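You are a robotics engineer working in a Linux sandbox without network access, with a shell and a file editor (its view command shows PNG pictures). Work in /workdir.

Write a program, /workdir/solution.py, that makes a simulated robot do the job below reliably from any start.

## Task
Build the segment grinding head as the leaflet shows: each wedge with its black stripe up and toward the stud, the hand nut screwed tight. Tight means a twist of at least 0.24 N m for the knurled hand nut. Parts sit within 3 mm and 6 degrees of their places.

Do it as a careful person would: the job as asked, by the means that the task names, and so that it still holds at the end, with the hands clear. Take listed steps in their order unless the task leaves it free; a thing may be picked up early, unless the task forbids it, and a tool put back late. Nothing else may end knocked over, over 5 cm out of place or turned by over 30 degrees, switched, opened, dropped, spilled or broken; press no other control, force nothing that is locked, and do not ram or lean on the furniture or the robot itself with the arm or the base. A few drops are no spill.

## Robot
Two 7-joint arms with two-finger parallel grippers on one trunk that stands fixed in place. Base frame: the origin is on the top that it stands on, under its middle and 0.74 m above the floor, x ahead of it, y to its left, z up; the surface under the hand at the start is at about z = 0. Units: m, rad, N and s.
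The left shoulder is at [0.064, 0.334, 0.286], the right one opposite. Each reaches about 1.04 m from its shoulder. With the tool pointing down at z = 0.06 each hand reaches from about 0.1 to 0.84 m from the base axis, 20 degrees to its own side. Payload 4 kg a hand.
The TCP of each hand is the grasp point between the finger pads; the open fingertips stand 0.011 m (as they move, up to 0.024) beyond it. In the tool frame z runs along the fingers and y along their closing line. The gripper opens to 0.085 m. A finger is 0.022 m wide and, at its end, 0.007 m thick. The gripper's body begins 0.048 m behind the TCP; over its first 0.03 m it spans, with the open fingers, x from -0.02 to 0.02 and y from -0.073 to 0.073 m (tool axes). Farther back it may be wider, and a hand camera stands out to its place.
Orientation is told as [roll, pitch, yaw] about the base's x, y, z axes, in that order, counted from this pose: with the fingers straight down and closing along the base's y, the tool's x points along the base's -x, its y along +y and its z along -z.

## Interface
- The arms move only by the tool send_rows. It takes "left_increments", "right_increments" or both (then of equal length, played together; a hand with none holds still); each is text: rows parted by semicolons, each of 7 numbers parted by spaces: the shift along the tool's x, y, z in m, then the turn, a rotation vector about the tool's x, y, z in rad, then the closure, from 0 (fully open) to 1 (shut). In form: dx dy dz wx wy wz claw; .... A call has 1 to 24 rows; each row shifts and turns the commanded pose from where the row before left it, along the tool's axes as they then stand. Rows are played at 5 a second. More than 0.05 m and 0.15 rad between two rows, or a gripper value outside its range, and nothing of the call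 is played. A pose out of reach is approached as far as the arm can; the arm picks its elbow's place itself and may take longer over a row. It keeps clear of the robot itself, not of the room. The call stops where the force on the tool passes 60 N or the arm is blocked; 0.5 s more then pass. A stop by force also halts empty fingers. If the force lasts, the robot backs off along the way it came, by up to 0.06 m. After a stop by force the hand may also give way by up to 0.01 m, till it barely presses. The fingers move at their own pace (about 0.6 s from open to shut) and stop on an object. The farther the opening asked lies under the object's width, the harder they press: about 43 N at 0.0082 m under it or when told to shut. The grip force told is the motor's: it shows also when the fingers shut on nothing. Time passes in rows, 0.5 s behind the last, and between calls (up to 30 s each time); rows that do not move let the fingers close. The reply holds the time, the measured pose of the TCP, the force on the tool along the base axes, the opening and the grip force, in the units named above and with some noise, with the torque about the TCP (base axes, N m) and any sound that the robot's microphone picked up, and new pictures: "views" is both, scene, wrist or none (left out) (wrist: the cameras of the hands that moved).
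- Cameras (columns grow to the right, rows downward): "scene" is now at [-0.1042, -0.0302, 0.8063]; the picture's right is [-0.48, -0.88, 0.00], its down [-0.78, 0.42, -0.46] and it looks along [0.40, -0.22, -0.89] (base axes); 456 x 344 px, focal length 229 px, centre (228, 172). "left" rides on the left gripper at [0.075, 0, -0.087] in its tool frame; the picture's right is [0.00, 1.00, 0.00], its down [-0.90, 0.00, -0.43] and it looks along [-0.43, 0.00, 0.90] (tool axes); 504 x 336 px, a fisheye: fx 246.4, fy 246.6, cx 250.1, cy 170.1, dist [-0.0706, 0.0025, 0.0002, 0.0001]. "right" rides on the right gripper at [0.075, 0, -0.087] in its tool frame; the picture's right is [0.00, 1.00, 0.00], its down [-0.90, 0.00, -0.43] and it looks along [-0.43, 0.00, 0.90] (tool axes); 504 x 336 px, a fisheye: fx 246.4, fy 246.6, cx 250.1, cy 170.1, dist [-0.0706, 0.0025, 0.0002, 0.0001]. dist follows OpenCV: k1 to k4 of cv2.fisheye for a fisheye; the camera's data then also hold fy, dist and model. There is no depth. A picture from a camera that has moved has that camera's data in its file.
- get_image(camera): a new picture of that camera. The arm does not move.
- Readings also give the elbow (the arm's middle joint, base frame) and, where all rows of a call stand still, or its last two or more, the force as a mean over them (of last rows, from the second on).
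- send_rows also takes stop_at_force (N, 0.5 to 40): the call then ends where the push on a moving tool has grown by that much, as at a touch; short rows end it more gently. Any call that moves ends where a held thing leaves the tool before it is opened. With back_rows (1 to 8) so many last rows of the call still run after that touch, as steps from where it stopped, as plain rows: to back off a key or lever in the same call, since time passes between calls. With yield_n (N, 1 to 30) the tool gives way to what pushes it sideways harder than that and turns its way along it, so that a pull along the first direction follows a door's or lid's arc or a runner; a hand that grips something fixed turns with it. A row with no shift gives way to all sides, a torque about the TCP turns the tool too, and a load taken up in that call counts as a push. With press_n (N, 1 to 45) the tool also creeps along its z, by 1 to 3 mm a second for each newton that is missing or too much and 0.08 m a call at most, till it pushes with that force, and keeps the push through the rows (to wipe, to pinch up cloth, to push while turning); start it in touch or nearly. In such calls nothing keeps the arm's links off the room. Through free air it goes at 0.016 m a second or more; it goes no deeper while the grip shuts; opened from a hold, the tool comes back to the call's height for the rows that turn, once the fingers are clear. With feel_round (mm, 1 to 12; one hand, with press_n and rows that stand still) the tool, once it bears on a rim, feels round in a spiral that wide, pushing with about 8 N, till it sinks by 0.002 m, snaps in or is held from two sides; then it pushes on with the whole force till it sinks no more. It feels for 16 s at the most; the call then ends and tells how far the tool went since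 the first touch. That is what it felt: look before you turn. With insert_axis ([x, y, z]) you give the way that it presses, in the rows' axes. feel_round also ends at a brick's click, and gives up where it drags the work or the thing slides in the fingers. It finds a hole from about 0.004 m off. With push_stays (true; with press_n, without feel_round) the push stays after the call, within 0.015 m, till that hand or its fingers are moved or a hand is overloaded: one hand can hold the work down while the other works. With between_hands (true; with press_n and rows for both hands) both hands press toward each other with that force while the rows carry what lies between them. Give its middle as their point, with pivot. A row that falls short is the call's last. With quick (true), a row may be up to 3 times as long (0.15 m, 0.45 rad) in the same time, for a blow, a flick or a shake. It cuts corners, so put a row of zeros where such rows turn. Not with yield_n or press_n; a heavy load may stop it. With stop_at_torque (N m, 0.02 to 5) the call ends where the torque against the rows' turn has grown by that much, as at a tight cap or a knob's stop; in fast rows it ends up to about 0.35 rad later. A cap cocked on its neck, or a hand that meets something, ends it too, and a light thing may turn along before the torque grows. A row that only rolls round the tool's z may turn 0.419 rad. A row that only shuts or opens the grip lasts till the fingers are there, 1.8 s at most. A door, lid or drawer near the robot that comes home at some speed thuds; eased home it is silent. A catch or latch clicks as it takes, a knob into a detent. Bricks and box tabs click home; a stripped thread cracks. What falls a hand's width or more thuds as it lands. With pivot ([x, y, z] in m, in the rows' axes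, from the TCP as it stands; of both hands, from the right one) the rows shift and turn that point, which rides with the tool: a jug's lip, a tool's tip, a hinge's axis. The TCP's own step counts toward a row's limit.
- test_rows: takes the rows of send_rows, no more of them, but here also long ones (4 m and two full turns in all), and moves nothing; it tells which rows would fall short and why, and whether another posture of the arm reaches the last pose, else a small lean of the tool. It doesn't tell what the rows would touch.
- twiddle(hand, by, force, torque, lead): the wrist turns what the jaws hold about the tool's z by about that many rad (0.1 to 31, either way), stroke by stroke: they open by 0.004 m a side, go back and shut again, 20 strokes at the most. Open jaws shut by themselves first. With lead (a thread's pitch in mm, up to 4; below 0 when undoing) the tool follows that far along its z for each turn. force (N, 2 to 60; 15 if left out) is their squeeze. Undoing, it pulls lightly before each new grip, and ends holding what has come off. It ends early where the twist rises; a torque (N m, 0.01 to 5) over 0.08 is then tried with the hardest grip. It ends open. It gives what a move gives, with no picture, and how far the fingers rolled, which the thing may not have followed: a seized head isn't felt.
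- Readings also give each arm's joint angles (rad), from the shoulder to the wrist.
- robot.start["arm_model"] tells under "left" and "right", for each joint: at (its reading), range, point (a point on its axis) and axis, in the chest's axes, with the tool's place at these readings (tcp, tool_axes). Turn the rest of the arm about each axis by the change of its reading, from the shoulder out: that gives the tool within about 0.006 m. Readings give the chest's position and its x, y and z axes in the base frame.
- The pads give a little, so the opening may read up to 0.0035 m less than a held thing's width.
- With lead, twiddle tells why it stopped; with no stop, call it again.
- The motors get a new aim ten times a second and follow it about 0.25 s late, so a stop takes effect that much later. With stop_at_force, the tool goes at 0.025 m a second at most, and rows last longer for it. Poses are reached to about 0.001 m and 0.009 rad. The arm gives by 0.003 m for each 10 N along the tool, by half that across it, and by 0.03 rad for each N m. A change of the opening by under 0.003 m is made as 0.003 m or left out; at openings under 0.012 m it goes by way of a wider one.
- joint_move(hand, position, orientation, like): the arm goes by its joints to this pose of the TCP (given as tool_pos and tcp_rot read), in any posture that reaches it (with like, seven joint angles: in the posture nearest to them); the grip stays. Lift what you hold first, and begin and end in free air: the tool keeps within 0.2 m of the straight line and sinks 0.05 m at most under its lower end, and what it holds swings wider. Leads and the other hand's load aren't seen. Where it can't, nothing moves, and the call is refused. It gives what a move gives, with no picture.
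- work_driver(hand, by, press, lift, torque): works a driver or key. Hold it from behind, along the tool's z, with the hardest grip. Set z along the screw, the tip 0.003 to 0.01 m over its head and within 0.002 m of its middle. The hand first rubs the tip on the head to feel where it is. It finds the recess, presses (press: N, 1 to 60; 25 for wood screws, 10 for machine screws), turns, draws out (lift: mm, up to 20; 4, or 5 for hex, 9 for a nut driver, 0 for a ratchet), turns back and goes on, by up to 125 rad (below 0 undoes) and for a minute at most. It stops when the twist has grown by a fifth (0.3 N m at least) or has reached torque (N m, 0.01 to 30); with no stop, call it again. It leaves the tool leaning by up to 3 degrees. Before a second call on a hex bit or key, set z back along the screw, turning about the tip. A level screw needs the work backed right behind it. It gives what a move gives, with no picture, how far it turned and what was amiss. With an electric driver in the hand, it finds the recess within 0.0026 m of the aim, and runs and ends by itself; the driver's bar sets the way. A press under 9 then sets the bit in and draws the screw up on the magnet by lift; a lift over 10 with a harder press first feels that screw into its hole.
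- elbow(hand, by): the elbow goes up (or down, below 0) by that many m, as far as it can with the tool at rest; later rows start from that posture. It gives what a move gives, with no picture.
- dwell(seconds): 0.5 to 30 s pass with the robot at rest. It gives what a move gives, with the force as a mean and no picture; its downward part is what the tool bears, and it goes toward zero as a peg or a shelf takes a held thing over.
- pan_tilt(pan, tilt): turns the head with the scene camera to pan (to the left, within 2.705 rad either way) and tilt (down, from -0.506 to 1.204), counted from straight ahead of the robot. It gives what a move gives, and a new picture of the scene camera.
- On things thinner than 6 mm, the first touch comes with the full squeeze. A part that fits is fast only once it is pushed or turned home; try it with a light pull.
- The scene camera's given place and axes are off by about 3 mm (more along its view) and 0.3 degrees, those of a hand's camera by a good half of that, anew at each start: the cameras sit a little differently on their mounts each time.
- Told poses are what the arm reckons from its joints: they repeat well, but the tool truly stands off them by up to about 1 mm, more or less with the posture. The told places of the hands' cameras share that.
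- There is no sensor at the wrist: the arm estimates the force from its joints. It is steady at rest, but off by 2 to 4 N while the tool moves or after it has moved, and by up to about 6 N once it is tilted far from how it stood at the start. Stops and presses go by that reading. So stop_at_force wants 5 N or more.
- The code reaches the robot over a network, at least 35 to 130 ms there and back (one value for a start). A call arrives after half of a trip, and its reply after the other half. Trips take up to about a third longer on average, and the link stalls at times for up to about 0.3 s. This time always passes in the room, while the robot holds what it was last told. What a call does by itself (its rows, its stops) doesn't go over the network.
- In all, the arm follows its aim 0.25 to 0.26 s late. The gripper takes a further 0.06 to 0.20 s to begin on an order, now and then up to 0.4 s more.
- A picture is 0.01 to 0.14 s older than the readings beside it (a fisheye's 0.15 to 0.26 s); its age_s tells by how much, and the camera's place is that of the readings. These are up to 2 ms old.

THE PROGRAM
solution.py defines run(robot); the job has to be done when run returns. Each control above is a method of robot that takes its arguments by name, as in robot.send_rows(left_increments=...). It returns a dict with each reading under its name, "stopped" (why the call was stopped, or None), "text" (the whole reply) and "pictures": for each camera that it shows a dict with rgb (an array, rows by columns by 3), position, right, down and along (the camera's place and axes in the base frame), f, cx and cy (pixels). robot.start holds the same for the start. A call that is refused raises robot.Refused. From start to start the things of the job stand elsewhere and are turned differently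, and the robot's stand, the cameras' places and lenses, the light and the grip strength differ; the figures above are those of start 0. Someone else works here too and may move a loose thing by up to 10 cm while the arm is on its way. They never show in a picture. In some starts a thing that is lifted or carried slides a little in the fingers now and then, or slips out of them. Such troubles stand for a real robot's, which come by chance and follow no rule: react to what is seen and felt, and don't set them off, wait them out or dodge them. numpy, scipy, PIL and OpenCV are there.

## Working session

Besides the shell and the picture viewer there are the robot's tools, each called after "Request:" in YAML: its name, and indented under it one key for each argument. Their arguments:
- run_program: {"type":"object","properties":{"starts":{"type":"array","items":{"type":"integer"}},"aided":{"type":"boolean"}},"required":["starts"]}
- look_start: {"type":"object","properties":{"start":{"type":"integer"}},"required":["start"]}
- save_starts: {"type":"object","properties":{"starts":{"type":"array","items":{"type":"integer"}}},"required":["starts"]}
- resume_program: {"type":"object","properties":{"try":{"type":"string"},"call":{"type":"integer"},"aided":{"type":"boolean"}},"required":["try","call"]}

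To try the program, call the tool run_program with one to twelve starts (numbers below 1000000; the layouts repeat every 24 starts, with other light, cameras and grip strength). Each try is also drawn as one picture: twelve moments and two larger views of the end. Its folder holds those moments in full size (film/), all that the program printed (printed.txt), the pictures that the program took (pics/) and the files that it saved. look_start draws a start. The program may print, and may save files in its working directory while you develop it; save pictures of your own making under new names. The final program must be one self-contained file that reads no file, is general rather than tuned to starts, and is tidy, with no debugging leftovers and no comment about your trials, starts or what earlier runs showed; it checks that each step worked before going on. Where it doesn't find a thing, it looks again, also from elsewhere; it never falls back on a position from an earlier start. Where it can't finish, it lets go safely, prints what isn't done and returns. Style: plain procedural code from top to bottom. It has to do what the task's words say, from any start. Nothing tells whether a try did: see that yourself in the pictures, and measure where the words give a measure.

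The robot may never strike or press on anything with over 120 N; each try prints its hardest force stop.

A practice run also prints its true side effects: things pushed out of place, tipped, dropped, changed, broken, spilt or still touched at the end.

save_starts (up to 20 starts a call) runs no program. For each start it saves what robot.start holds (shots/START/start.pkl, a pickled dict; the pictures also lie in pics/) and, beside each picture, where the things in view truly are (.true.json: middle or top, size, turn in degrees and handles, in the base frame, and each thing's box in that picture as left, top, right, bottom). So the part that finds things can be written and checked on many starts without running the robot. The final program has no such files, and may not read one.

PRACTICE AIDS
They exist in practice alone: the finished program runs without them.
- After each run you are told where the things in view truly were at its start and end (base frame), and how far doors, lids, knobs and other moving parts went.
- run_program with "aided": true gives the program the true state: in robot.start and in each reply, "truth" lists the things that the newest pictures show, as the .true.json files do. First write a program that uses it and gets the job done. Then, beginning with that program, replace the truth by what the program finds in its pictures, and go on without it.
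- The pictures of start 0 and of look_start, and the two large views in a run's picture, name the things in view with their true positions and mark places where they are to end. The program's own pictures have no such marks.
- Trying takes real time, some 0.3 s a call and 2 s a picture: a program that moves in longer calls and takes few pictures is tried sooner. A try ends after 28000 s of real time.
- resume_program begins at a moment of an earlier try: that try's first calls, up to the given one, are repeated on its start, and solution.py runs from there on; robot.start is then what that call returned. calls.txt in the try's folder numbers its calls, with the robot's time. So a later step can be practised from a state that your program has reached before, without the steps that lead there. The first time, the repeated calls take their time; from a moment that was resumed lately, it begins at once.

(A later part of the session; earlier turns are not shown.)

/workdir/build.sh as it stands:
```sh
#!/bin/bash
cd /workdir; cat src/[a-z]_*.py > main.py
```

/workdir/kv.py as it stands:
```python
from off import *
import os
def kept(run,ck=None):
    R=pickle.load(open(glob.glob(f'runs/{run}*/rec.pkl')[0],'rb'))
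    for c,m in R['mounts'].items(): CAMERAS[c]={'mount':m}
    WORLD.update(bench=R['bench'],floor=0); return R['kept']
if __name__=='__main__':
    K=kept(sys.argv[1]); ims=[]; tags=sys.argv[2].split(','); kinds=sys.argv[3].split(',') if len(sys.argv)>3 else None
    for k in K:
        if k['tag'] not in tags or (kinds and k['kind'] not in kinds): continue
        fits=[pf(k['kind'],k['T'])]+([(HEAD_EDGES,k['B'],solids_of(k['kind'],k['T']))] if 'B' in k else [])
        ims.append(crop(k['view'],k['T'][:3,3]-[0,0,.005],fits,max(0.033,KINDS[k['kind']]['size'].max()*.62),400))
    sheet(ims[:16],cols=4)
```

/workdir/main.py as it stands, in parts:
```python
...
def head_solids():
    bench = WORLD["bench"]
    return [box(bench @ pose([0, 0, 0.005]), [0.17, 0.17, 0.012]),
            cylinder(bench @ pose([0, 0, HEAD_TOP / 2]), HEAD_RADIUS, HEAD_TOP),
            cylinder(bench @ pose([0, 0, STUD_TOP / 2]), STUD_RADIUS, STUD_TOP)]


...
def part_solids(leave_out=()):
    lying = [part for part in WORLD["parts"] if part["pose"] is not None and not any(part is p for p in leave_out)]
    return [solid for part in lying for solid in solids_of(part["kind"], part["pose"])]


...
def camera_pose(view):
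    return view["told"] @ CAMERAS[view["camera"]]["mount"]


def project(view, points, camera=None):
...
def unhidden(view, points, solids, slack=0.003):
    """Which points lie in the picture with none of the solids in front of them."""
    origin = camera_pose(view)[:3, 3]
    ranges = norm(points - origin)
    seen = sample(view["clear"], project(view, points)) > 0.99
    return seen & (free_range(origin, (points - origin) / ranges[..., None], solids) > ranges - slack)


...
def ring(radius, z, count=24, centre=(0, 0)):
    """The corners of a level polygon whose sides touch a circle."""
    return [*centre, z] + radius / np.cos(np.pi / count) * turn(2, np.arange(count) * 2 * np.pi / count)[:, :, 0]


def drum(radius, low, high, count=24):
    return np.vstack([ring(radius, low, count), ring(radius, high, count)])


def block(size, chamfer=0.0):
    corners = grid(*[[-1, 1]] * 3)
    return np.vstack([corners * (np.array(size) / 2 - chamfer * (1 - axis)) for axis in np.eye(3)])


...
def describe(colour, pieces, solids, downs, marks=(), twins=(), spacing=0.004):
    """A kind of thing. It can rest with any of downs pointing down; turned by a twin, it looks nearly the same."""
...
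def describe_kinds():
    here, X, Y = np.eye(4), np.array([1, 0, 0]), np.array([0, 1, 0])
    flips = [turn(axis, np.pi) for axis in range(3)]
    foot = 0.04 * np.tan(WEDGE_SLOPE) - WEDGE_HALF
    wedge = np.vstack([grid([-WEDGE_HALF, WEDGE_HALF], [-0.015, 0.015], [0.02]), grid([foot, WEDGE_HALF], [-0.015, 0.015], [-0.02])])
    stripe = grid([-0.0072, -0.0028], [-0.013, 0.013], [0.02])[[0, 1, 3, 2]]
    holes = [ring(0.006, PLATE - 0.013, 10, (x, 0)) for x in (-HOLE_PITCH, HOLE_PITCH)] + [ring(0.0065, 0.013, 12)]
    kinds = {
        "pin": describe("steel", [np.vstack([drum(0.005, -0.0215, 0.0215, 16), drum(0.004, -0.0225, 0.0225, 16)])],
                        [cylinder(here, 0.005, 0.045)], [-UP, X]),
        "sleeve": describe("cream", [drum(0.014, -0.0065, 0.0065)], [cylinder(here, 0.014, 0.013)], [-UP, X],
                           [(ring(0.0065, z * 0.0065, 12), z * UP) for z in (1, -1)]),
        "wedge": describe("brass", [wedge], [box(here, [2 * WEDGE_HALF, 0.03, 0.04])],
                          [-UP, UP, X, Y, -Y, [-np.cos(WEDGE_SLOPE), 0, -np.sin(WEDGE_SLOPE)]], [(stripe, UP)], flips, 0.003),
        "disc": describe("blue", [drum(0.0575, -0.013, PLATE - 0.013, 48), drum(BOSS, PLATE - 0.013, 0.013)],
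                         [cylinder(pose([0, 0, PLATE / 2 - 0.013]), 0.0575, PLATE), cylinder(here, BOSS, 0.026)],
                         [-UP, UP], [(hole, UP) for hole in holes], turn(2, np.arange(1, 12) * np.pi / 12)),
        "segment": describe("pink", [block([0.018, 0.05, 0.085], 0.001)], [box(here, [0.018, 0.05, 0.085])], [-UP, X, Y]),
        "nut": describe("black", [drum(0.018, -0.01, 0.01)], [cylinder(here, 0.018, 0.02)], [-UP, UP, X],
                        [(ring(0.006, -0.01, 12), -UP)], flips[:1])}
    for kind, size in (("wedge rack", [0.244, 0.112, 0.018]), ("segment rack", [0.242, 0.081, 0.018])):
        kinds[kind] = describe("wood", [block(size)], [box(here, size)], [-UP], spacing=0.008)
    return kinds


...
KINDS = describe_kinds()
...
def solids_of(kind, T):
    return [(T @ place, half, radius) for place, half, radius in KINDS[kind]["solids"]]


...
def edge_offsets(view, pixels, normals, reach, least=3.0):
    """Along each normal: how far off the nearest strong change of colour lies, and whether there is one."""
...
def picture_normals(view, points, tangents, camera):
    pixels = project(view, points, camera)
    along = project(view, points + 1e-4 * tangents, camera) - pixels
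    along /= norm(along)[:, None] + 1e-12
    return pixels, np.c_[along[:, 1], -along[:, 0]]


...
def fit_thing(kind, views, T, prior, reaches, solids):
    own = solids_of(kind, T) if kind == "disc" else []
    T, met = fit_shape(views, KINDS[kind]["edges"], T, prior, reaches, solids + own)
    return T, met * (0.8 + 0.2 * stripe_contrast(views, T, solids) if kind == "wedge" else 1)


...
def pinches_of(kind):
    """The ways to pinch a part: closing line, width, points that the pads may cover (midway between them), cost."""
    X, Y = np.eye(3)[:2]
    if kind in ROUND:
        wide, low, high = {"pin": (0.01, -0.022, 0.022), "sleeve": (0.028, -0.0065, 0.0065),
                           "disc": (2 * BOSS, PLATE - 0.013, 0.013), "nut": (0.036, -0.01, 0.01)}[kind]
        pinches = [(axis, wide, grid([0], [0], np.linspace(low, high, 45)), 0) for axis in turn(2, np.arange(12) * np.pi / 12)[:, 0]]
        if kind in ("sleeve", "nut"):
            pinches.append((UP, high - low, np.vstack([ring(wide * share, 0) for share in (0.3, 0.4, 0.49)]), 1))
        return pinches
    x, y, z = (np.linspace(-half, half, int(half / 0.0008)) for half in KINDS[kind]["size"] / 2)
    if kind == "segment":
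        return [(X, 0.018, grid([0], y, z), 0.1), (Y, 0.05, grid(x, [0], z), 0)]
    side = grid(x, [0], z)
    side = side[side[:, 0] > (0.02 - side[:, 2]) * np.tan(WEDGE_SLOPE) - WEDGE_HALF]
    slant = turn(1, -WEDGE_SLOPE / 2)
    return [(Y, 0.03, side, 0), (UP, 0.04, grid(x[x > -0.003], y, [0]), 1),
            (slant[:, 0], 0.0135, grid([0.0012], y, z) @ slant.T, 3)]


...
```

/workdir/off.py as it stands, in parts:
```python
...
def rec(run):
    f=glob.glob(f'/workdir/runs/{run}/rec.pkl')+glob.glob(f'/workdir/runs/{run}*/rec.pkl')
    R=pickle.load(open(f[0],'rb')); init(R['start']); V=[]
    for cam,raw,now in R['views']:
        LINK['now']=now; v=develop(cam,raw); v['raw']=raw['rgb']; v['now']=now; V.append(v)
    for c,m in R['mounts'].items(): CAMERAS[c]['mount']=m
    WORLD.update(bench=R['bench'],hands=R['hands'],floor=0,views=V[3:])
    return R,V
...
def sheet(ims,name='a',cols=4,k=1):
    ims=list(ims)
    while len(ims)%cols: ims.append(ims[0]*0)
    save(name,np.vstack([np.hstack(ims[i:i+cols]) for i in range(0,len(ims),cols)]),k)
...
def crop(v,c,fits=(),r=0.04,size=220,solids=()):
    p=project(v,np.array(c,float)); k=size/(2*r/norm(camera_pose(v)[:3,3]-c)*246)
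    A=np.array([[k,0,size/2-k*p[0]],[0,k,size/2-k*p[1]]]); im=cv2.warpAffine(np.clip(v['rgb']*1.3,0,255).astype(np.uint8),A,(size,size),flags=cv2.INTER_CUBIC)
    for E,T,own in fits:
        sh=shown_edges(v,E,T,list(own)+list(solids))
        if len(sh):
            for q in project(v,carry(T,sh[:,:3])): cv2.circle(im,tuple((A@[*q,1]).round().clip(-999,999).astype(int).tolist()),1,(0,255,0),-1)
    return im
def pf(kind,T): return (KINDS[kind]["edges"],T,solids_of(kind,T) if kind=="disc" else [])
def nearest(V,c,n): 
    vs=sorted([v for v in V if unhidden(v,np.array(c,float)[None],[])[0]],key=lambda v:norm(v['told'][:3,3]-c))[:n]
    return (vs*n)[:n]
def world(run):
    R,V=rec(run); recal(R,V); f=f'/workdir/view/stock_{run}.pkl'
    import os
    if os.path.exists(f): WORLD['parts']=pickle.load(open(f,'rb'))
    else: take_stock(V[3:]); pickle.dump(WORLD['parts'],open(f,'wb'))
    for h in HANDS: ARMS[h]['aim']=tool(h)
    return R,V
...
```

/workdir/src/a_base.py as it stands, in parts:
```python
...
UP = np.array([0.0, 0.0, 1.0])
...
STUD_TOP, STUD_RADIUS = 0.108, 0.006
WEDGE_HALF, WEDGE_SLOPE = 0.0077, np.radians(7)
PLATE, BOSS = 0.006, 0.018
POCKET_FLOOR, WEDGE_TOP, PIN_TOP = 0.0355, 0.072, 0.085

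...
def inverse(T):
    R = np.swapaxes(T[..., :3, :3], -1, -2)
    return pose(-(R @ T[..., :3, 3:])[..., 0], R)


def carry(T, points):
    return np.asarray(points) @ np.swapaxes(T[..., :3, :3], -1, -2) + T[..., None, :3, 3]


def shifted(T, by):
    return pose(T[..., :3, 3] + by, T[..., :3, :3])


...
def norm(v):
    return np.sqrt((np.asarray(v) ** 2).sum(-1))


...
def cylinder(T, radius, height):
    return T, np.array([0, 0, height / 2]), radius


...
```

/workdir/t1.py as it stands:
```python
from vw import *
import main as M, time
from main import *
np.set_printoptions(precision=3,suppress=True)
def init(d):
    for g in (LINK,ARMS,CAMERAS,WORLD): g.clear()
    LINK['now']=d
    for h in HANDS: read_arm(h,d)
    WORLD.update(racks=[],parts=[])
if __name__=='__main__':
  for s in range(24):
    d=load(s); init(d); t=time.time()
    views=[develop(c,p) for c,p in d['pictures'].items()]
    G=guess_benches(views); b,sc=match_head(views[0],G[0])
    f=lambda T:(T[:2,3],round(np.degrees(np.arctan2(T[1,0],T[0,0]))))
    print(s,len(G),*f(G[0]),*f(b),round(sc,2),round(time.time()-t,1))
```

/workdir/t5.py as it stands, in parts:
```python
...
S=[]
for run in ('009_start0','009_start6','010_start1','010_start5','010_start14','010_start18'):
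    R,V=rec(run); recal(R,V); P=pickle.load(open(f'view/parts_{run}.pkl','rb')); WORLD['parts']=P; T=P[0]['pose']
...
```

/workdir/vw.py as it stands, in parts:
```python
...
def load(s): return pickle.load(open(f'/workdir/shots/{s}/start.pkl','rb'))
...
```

View /workdir/runs/012_start4/film.png

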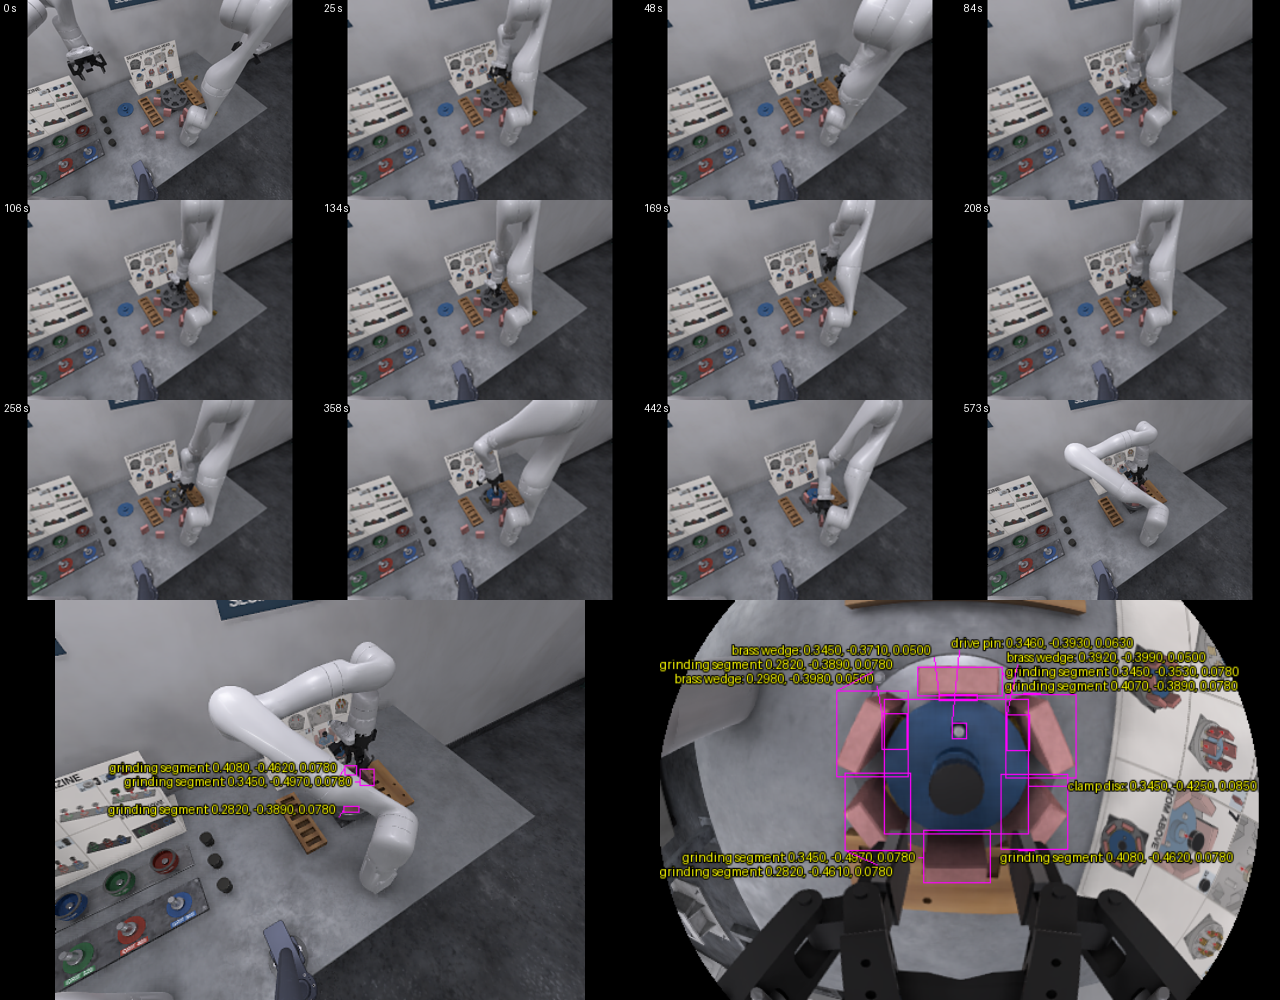

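```bash
cd /workdir; grep -e ' off ' -e ' down ' runs/012_start4/printed.txt | cut -c14-80 | paste - - - | cut -c1-200 | head -20
python - <<'E'
import re
s=open('src/a_base.py').read()
s=s.replace("PLATE, BOSS = 0.006, 0.018","PLATE, BOSS = 0.006, 0.019")
s=s.replace("POCKET_FLOOR, WEDGE_TOP, PIN_TOP = 0.0355, 0.072, 0.085","POCKET_FLOOR, WEDGE_TOP, PIN_TOP = 0.0355, 0.070, 0.085")
open('src/a_base.py','w').write(s)
E
./build.sh; python kv.py 012 low wedge,disc,nut,pin
```

```text
off [ 0.03 -0.97 19.   -0.01 -0.1   0.1 ]	off [ 0.03 -0.97 19.   -0.01 -0.1   0.1 ] [ 0.2  0.2 -0.1]	down [ 0.38 -0.44 -2.   -0.01 -0.1   0.1 ] [ 0.1 -0.3  1.5]
off [-0.43 -0.   18.2   0.18 -0.27 -0.16]	off [-0.64 -0.07 19.1   0.18 -0.27 -0.16] [ 0.7  0.1 -0.3]	 down [-0.07 -0.46 -2.4   0.18 -0.27 -0.16] [-0.3  0.6  1.3]
 off [-0.18  1.24 54.83 -0.41 -0.39  0.02]	 off [-0.25  1.17 54.73 -0.41 -0.39  0.02] [ 0.8 -0.7  0.2]	 down [ 0.45  0.8  -0.47 -0.41 -0.39 -0.04] [-0.3 -0.6  1.2]
 off [ 0.26  0.68 27.35  0.07 -0.11  0.24]	 off [ 0.26  0.68 27.35  0.07 -0.11  0.24] [ 0.5  1.3 -0.4]	 down [ 0.76  1.48 24.05  0.07 -0.11  0.24] [-0.3 -0.5 -1.1]
 off [-0.36 -0.7  27.43  0.28 -0.14 -0.13]	 off [ 0.57 -0.15 26.83  0.17 -0.14 -0.13] [ 0.7  0.9 -2.3]	 down [-0.37  0.31  2.43  0.22 -0.08 -0.13] [-0.6 -1.6 -0.7]
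 off [-0.26 -0.58 28.39 -0.34 -0.17  0.12]	 off [ 0.49  0.46 27.59 -0.34 -0.12  0.12] [-0.6  0.  -1.5]	 down [ 0.68 -0.23  2.69 -0.34 -0.12  0.12] [-0.4 -0.3  0.8]
 off [ 1.12 -0.74 27.24  0.31 -1.44 -0.36]	 off [-0.16  0.16 27.66  0.31  0.11  0.03] [ 0.7  0.8 -2.4]	 down [-0.43 -0.09 -1.64  0.2   0.05  0.04] [ 0.  -0.1  1.7]
 off [-0.22  0.32 26.36 -0.01  0.88 -0.  ]	 off [ 0.36  0.09 26.84 -0.24  0.19 -0.06] [ 1.2  0.7 -0.9]	 down [ 0.28 -0.04  4.64 -0.24  0.19 -0.06] [0.5 1.4 0.5]
 off [ 0.5   0.3  25.78  0.19  0.01  0.03]	 off [ 0.5   0.3  26.48  0.19  0.01  0.03] [-0.5  1.  -2.8]	 down [ 0.73  0.47 -3.81  0.19 -0.11  0.05] [ 0.2 -0.1  0.2]
 off [-0.05  0.3  38.29  0.16 -0.11  0.12]	 off [ 0.05  0.5  39.39  0.16 -0.11  0.12] [ 0.2  0.  -3.5]	 down [-0.34  0.66  3.99  0.1  -0.21  0.12] [-0.9  1.8 -2.1]
 off [ 0.09 -1.03 22.91 -0.04  0.81  0.06]	 off [ 0.54 -1.29 22.41  0.19  0.29  0.06] [-0.1  0.  -2.1]	 down [-0.55  0.01 -0.09 -0.04 -0.11  0.06] [2.7 0.9 2.7]
 off [-0.81 -0.19 22.8   0.22 -0.    0.09]	 off [-0.81 -0.19 23.5   0.22 -0.    0.09] [ 0.6  0.1 -2.5]	 down [-0.78 -0.47  2.    0.22 -0.    0.03] [0.6 0.8 1. ]
 off [-0.44 -1.94 24.07 -0.24 -0.28 -0.56]	 off [ 0.57 -0.81 24.87 -0.24 -0.28 -0.1 ] [ 0.  -0.6 -2.6]	 down [-0.15 -0.5  -0.56  0.05 -0.   -0.17] [ 0.2  1.  -1.9]
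 off [-0.75  0.4  22.9   2.11 -0.47  0.05]	 off [ 0.51 -0.62 23.74 -0.12 -0.41  0.06] [ 0.1  0.6 -0.8]	 down [ 0.48 -0.54 19.94 -0.01 -0.35  0.06] [-0.1  0.8  0.4]
 off [ 0.26 -0.87 23.55  0.93  0.12 -0.12]	 off [ 0.16  0.08 23.96  0.24 -0.1  -0.18] [-0.1  0.1 -2. ]	 down [ 0.02  0.31 -0.44  0.24  0.01 -0.21] [-0.2  0.   1.4]
 off [-0.67 -0.66 23.05  0.07  0.14  0.03]	 off [ 0.19  0.23 23.35  0.07  0.14  0.03] [-0.2  0.7 -2.3]	 down [-0.29  0.03 -1.45  0.07  0.14  0.03] [-0.6 -1.6  1. ]
 off [ 1.6   0.49 13.04 -0.15  1.33  0.21]	 off [ 0.2  -0.72 12.65 -0.21 -0.05  0.09] [-0.1  1.2  0.1]	 down [ 0.57 -0.17  9.55 -0.26 -0.05  0.09] [ 1.   0.8 -1.6]
```

View /workdir/view/a.png

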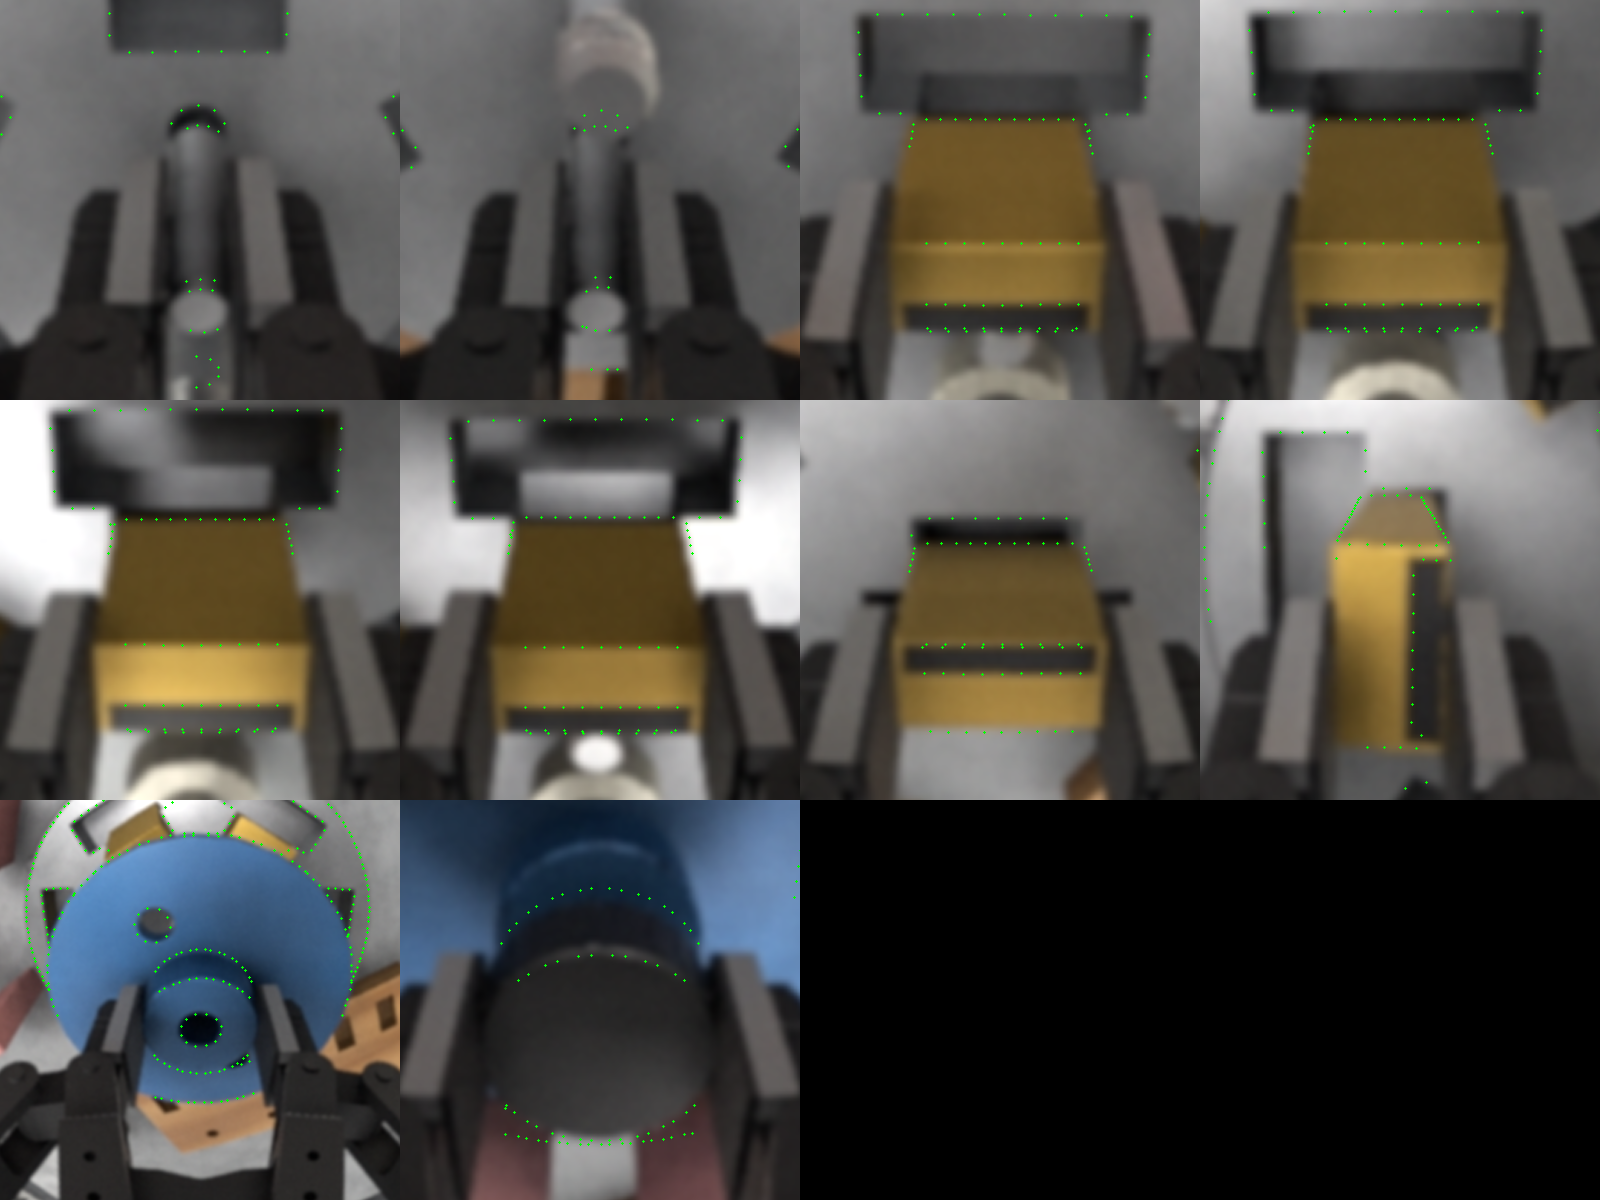

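```bash
cd /workdir; python - <<'E'
from kv import *
K=kept('012')
R=pickle.load(open('runs/012_start4/rec.pkl','rb'))
seen={}
for t in R['truth']:
    for th in t or []: seen.setdefault(th['name'],th)
for v in seen.values(): print({k:v[k] for k in v if k!='box'})
ims=[]
for k in K:
    if k['kind'] in('nut',) or (k['kind']=='pin' and k['tag'] in('pick','high','after')):
        v=dict(k['view']); v['rgb']=255*(v['rgb']/255)**0.6/1.3
        ims.append(crop(v,k['T'][:3,3],[pf(k['kind'],k['T'])] if k['tag']=='pick' else [],0.03,380)); print(k['kind'],k['tag'])
sheet(ims,cols=4)
E
```

```text
{'name': 'grinding segment', 'centre': [0.163, -0.354, 0.043], 'size': [0.018, 0.05, 0.085], 'yaw': -121.0, 'tilt': 0, 'foot_top_z': [0.0, 0.085]}
{'name': 'brass wedge', 'centre': [0.178, -0.48, 0.02], 'size': [0.016, 0.03, 0.04], 'yaw': -144.0, 'tilt': 0, 'foot_top_z': [0.0, 0.04]}
{'name': 'drive pin', 'centre': [0.252, -0.618, 0.029], 'size': [0.01, 0.01, 0.045], 'yaw': 176.0, 'tilt': 0, 'foot_top_z': [0.006, 0.051]}
{'name': 'nylon sleeve', 'centre': [0.377, -0.774, 0.007], 'size': [0.028, 0.028, 0.013], 'yaw': -41.0, 'tilt': 0, 'foot_top_z': [0.0, 0.013]}
{'name': 'clamp disc', 'centre': [0.459, -0.079, 0.013], 'size': [0.115, 0.115, 0.026], 'yaw': -178.0, 'tilt': 0, 'foot_top_z': [0.0, 0.026]}
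pin pick
pin high
pin after
pin pick
pin high
pin after
nut pick
nut high
nut low
nut stuck
nut seated
nut after
```

View /workdir/view/a.png

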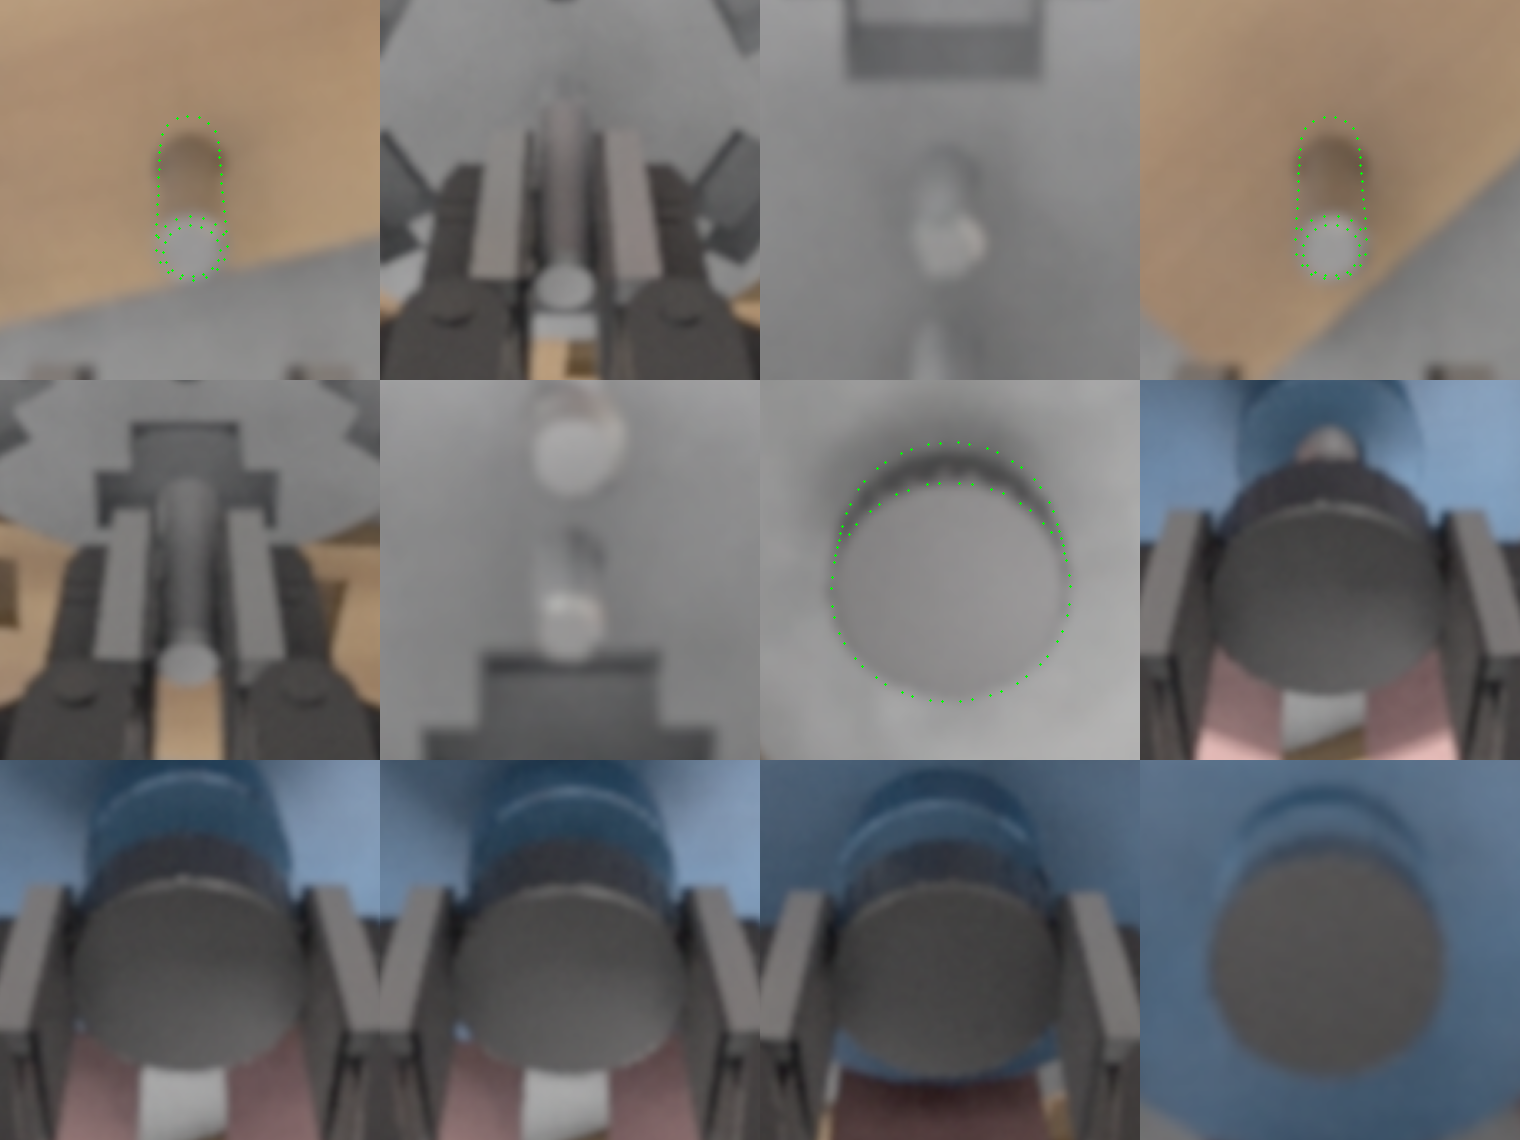

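```bash
cd /workdir; python - <<'E'
from off import *
ims=[]
for run in ['009_start0','009_start6','010_start2','010_start3']:
    R,V=world(run)
    P=[p for p in WORLD['parts'] if p['kind']=='nut'][0]['pose']; c=P[:3,3]
    vs=[v for v in V[3:] if unhidden(v,c[None],part_solids([p for p in WORLD['parts'] if p['kind']=='nut'])+head_solids()+v['arms'])[0]]
    def el(v):
        d=camera_pose(v)[:3,3]-c; return np.arccos(d[2]/norm(d))/norm(d)**.7
    for v in sorted(vs,key=el)[-3:]:
        v=dict(v); v['rgb']=255*(v['rgb']/255)**0.7/1.3
        ims.append(crop(v,c,[pf('nut',P)],0.03,300))
sheet(ims,cols=4)
E
```

```text
(no output)
```

View /workdir/view/a.png

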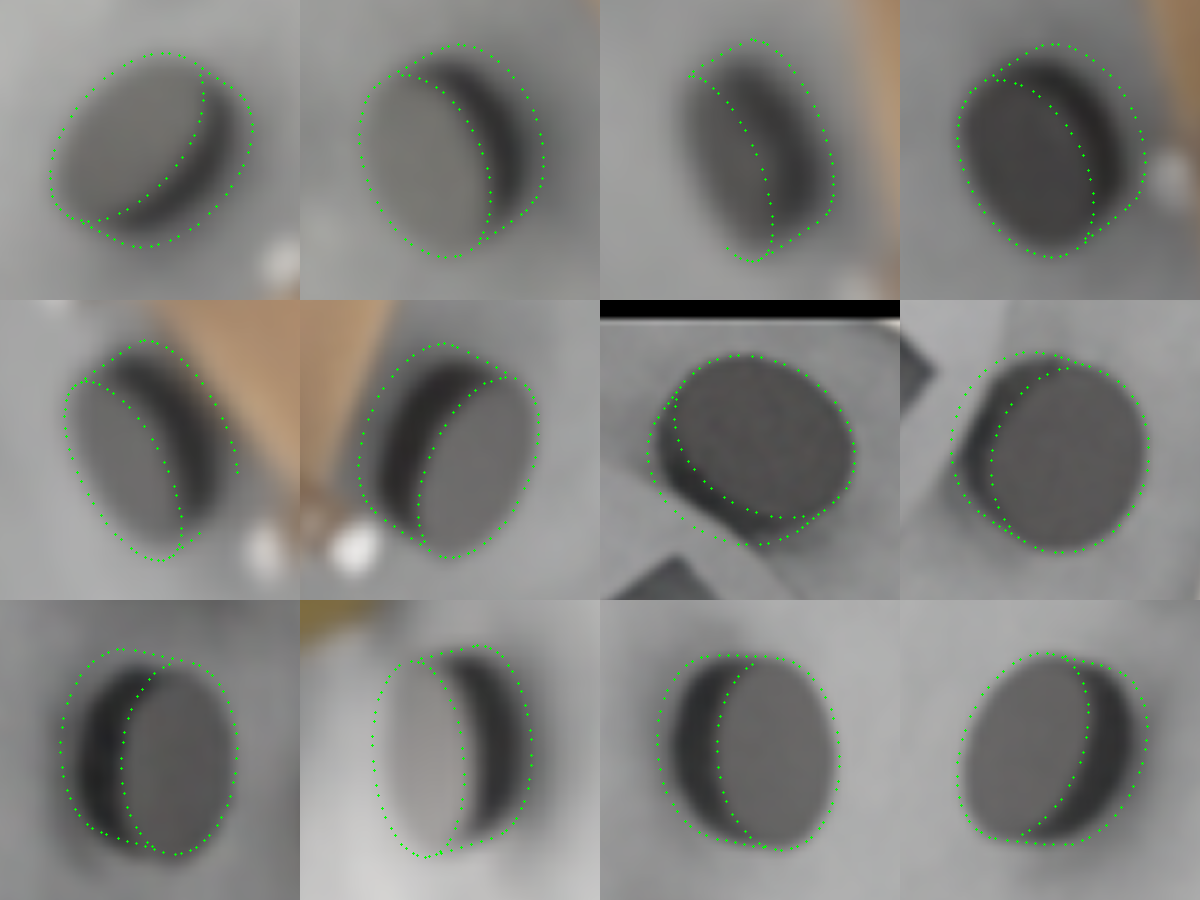

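```bash
cd /workdir; cat > t7.py <<'E'
from off import *
def fit_param(views,T,make,p0,solids,own=lambda T:[]):
    "fit x,y and shape numbers"
    x=np.zeros(2+len(p0))
    for reach in [2.5,2,1.5,1.5,1.2,1.2]:
        def E(x): return make(np.array(p0)+x[2:])
        Tx=shifted(T,[x[0],x[1],0]); e0=E(x); ms=[]
        for v in views:
            e=np.c_[e0,np.arange(len(e0))]
            sight=carry(inverse(Tx),camera_pose(v)[None,:3,3])-e0[:,:3]; sight/=norm(sight)[:,None]
            a,b=(e0[:,6:9]*sight).sum(1),(e0[:,9:]*sight).sum(1)
            k=np.flatnonzero(((a*b<0)|(np.minimum(a,b)>.12))&unhidden(v,carry(Tx,e0[:,:3]),solids+v['arms']+own(Tx)))
            if len(k)<5: continue
            px,n=picture_normals(v,carry(Tx,e0[k,:3]),e0[k,3:6]@Tx[:3,:3].T,camera_pose(v)); o,th=edge_offsets(v,px,n,reach); ms.append((v,k[th],(px+o[:,None]*n)[th],n[th]))
        def miss(x):
            P=carry(shifted(T,[x[0],x[1],0]),E(x)[:,:3]); return np.concatenate([((project(v,P[k])-t)*n).sum(1) for v,k,t,n in ms])
        m=miss(x); J=np.stack([(miss(x+s)-m)/1e-5 for s in 1e-5*np.eye(len(x))],1); st=0*x
        for _ in range(4):
            w=1/(1+((m+J@st)/(.3*reach))**2); st=-np.linalg.solve((J.T*w)@J+1e4*np.eye(len(x)),(J.T*w)@m)
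        x=x+st
    return (np.array(p0)+x[2:])*1000,x[:2]*1000,np.median(abs(m))
def circ(r,z,n1,n2,N=48,c=(0,0)):
    a=np.arange(N)*2*np.pi/N; u=np.c_[np.cos(a),np.sin(a),0*a]; t=np.c_[-np.sin(a),np.cos(a),0*a]
    return np.c_[r*u+[*c,z],t,n1[0]*u+n1[1]*UP,n2[0]*u+n2[1]*UP]
if __name__=='__main__':
  for run in ['009_start0','009_start6','010_start2','010_start3','010_start1','010_start5']:
    R,V=world(run)
    for kind in ('nut','disc'):
        p=[p for p in WORLD['parts'] if p['kind']==kind][0]; P=p['pose']; vs=nearest(V[3:],P[:3,3],6); T=P.copy(); T[2,3]=0; S=part_solids([p])+head_solids()
        if kind=='nut': print(run,kind,fit_param(vs,T,lambda q:np.vstack([circ(q[0],q[1],(0,1),(1,0)),circ(.018,q[2],(0,-1),(1,0))]),[.0175,.019,.004],S))
        else: print(run,kind,fit_param(vs,T,lambda q:np.vstack([circ(q[0],q[1],(0,1),(1,0),96),circ(q[0],0,(0,-1),(1,0),96),circ(q[2],q[3],(0,1),(1,0))]+[circ(q[4],q[5],(0,1),(0,1),16,(s,0)) for s in(.032,-.032)]),[.0575,.006,.019,.026,.006,.006],S,lambda T:solids_of('disc',shifted(T,.013*UP))))
E
python t7.py
```

```text
009_start0 nut (array([17.483, 19.058,  6.117]), array([-0.072, -0.196]), np.float64(0.20458434056711997))
009_start0 disc (array([57.386,  8.755, 18.485, 24.983,  5.672,  8.046]), array([-0.204, -0.225]), np.float64(0.22226197428717456))
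009_start6 nut (array([17.845, 19.007,  6.289]), array([ 1.107, -0.322]), np.float64(0.3682501774882387))
009_start6 disc (array([57.159,  8.305, 17.963, 25.257,  5.51 ,  8.866]), array([0.363, 0.043]), np.float64(0.3695241177885112))
010_start2 nut (array([17.865, 21.107,  7.846]), array([-0.469,  0.165]), np.float64(0.2895229008747062))
010_start2 disc (array([57.357,  8.85 , 18.268, 25.376,  6.052,  8.7  ]), array([-0.005, -0.002]), np.float64(0.27985966968859716))
010_start3 nut (array([17.956, 17.603,  3.88 ]), array([-0.696, -0.371]), np.float64(0.2440240251936313))
010_start3 disc (array([57.627,  8.338, 18.114, 23.882,  6.086,  7.546]), array([-0.036,  0.029]), np.float64(0.2246564833715301))
010_start1 nut (array([18.816, 17.08 ,  5.937]), array([-0.468, -0.068]), np.float64(0.31388906418293794))
010_start1 disc (array([57.474,  8.833, 18.301, 25.12 ,  6.031,  8.383]), array([ 0.079, -0.201]), np.float64(0.2626870588669487))
010_start5 nut (array([17.712, 18.444,  5.777]), array([-1.171,  0.307]), np.float64(0.24682033709452753))
010_start5 disc (array([57.422,  7.644, 18.324, 24.829,  5.725,  8.087]), array([-0.572, -0.231]), np.float64(0.22875625316789922))
```

```bash
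cd /workdir; python - <<'E'
def sub(f,a,b):
    s=open(f).read(); assert s.count(a)==1,(f,a,s.count(a)); open(f,'w').write(s.replace(a,b))
sub('src/a_base.py',"PLATE, BOSS = 0.006, 0.019","PLATE, BOSS = 0.009, 0.019")
sub('src/a_base.py',"WEDGE_HALF, WEDGE_SLOPE = 0.0077,","WEDGE_HALF, WEDGE_SLOPE = 0.0079,")
sub('src/a_base.py',"POCKET_FLOOR, WEDGE_TOP, PIN_TOP = 0.0355, 0.070, 0.085","POCKET_FLOOR, WEDGE_PITCH, WEDGE_TOP, PIN_TOP = 0.0355, 0.054, 0.070, 0.085")
sub('src/d_shape.py','''def drum(radius, low, high, count=24):
    return np.vstack([ring(radius, low, count), ring(radius, high, count)])
''','''def drum(radius, low, high, count=24, chamfer=0.0008):
    return np.vstack([ring(radius - chamfer, low, count), ring(radius, low + chamfer, count),
                      ring(radius, high - chamfer, count), ring(radius - chamfer, high, count)])
''')
sub('src/d_shape.py','''describe("steel", [np.vstack([drum(0.005, -0.0215, 0.0215, 16), drum(0.004, -0.0225, 0.0225, 16)])],
                        [cylinder(here, 0.005, 0.045)], [-UP, X]),''','''describe("steel", [drum(0.005, -0.0225, 0.0225, 16)], [cylinder(here, 0.005, 0.045)], [-UP, X]),''')
sub('src/d_shape.py','''describe("black", [drum(0.018, -0.01, 0.01)], [cylinder''','''describe("black", [drum(0.018, -0.0045, 0.01), drum(0.011, -0.01, -0.004)], [cylinder''')
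sub('src/d_shape.py',"drum(BOSS, PLATE - 0.013, 0.013)]","drum(BOSS, PLATE - 0.014, 0.013)]")
sub('src/d_shape.py',"block([0.018, 0.05, 0.085], 0.001)","block([0.018, 0.05, 0.085], 0.0014)")
sub('src/f_plan.py','"nut": (0.036, -0.01, 0.01)}','"nut": (0.036, -0.004, 0.01)}')
sub('src/f_plan.py',"pinches.append((UP, high - low, np.vstack([ring(wide * share, 0) for share in (0.3, 0.4, 0.49)]), 1))","pinches.append((UP, KINDS[kind][\"size\"][2], np.vstack([ring(radius, 0) for radius in (0.007, 0.009, 0.011)]), 1))")
sub('src/e_find.py','own = solids_of(kind, T) if kind == "disc" else []','own = [(place, half - 0.001, radius - 0.001) for place, half, radius in solids_of(kind, T)] if kind in ("disc", "nut") else []')
E
cat > /tmp/sub.py <<'E'
def sub(f,a,b):
    f='/workdir/src/'+f; s=open(f).read(); assert s.count(a)==1,(f,a,s.count(a)); open(f,'w').write(s.replace(a,b))
E
cp /tmp/sub.py /workdir/sub.py; ./build.sh; python -c "
import main as M
for k,v in M.KINDS.items(): print(k,len(v['edges']),v['size'])
"; cat t1.py | head -30; cat runs/012_start4/calls.txt | sed -n 465,470p
```

```text
pin 240 [0.01019591 0.01019591 0.045     ]
sleeve 192 [0.02824161 0.02824161 0.013     ]
wedge 142 [0.0158 0.03   0.04  ]
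disc 824 [0.11524675 0.11524675 0.026     ]
segment 320 [0.018 0.05  0.085]
nut 444 [0.03631064 0.03631064 0.02      ]
wedge rack 196 [0.244 0.112 0.018]
segment rack 180 [0.242 0.081 0.018]
from vw import *
import main as M, time
from main import *
np.set_printoptions(precision=3,suppress=True)
def init(d):
    for g in (LINK,ARMS,CAMERAS,WORLD): g.clear()
    LINK['now']=d
    for h in HANDS: read_arm(h,d)
    WORLD.update(racks=[],parts=[])
if __name__=='__main__':
  for s in range(24):
    d=load(s); init(d); t=time.time()
    views=[develop(c,p) for c,p in d['pictures'].items()]
    G=guess_benches(views); b,sc=match_head(views[0],G[0])
    f=lambda T:(T[:2,3],round(np.degrees(np.arctan2(T[1,0],T[0,0]))))
    print(s,len(G),*f(G[0]),*f(b),round(sc,2),round(time.time()-t,1))
465 496.5 s get_image
466 503.2 s send_rows
467 568.9 s twiddle
468 570.5 s send_rows
469 570.6 s get_image
470 571.6 s send_rows
```

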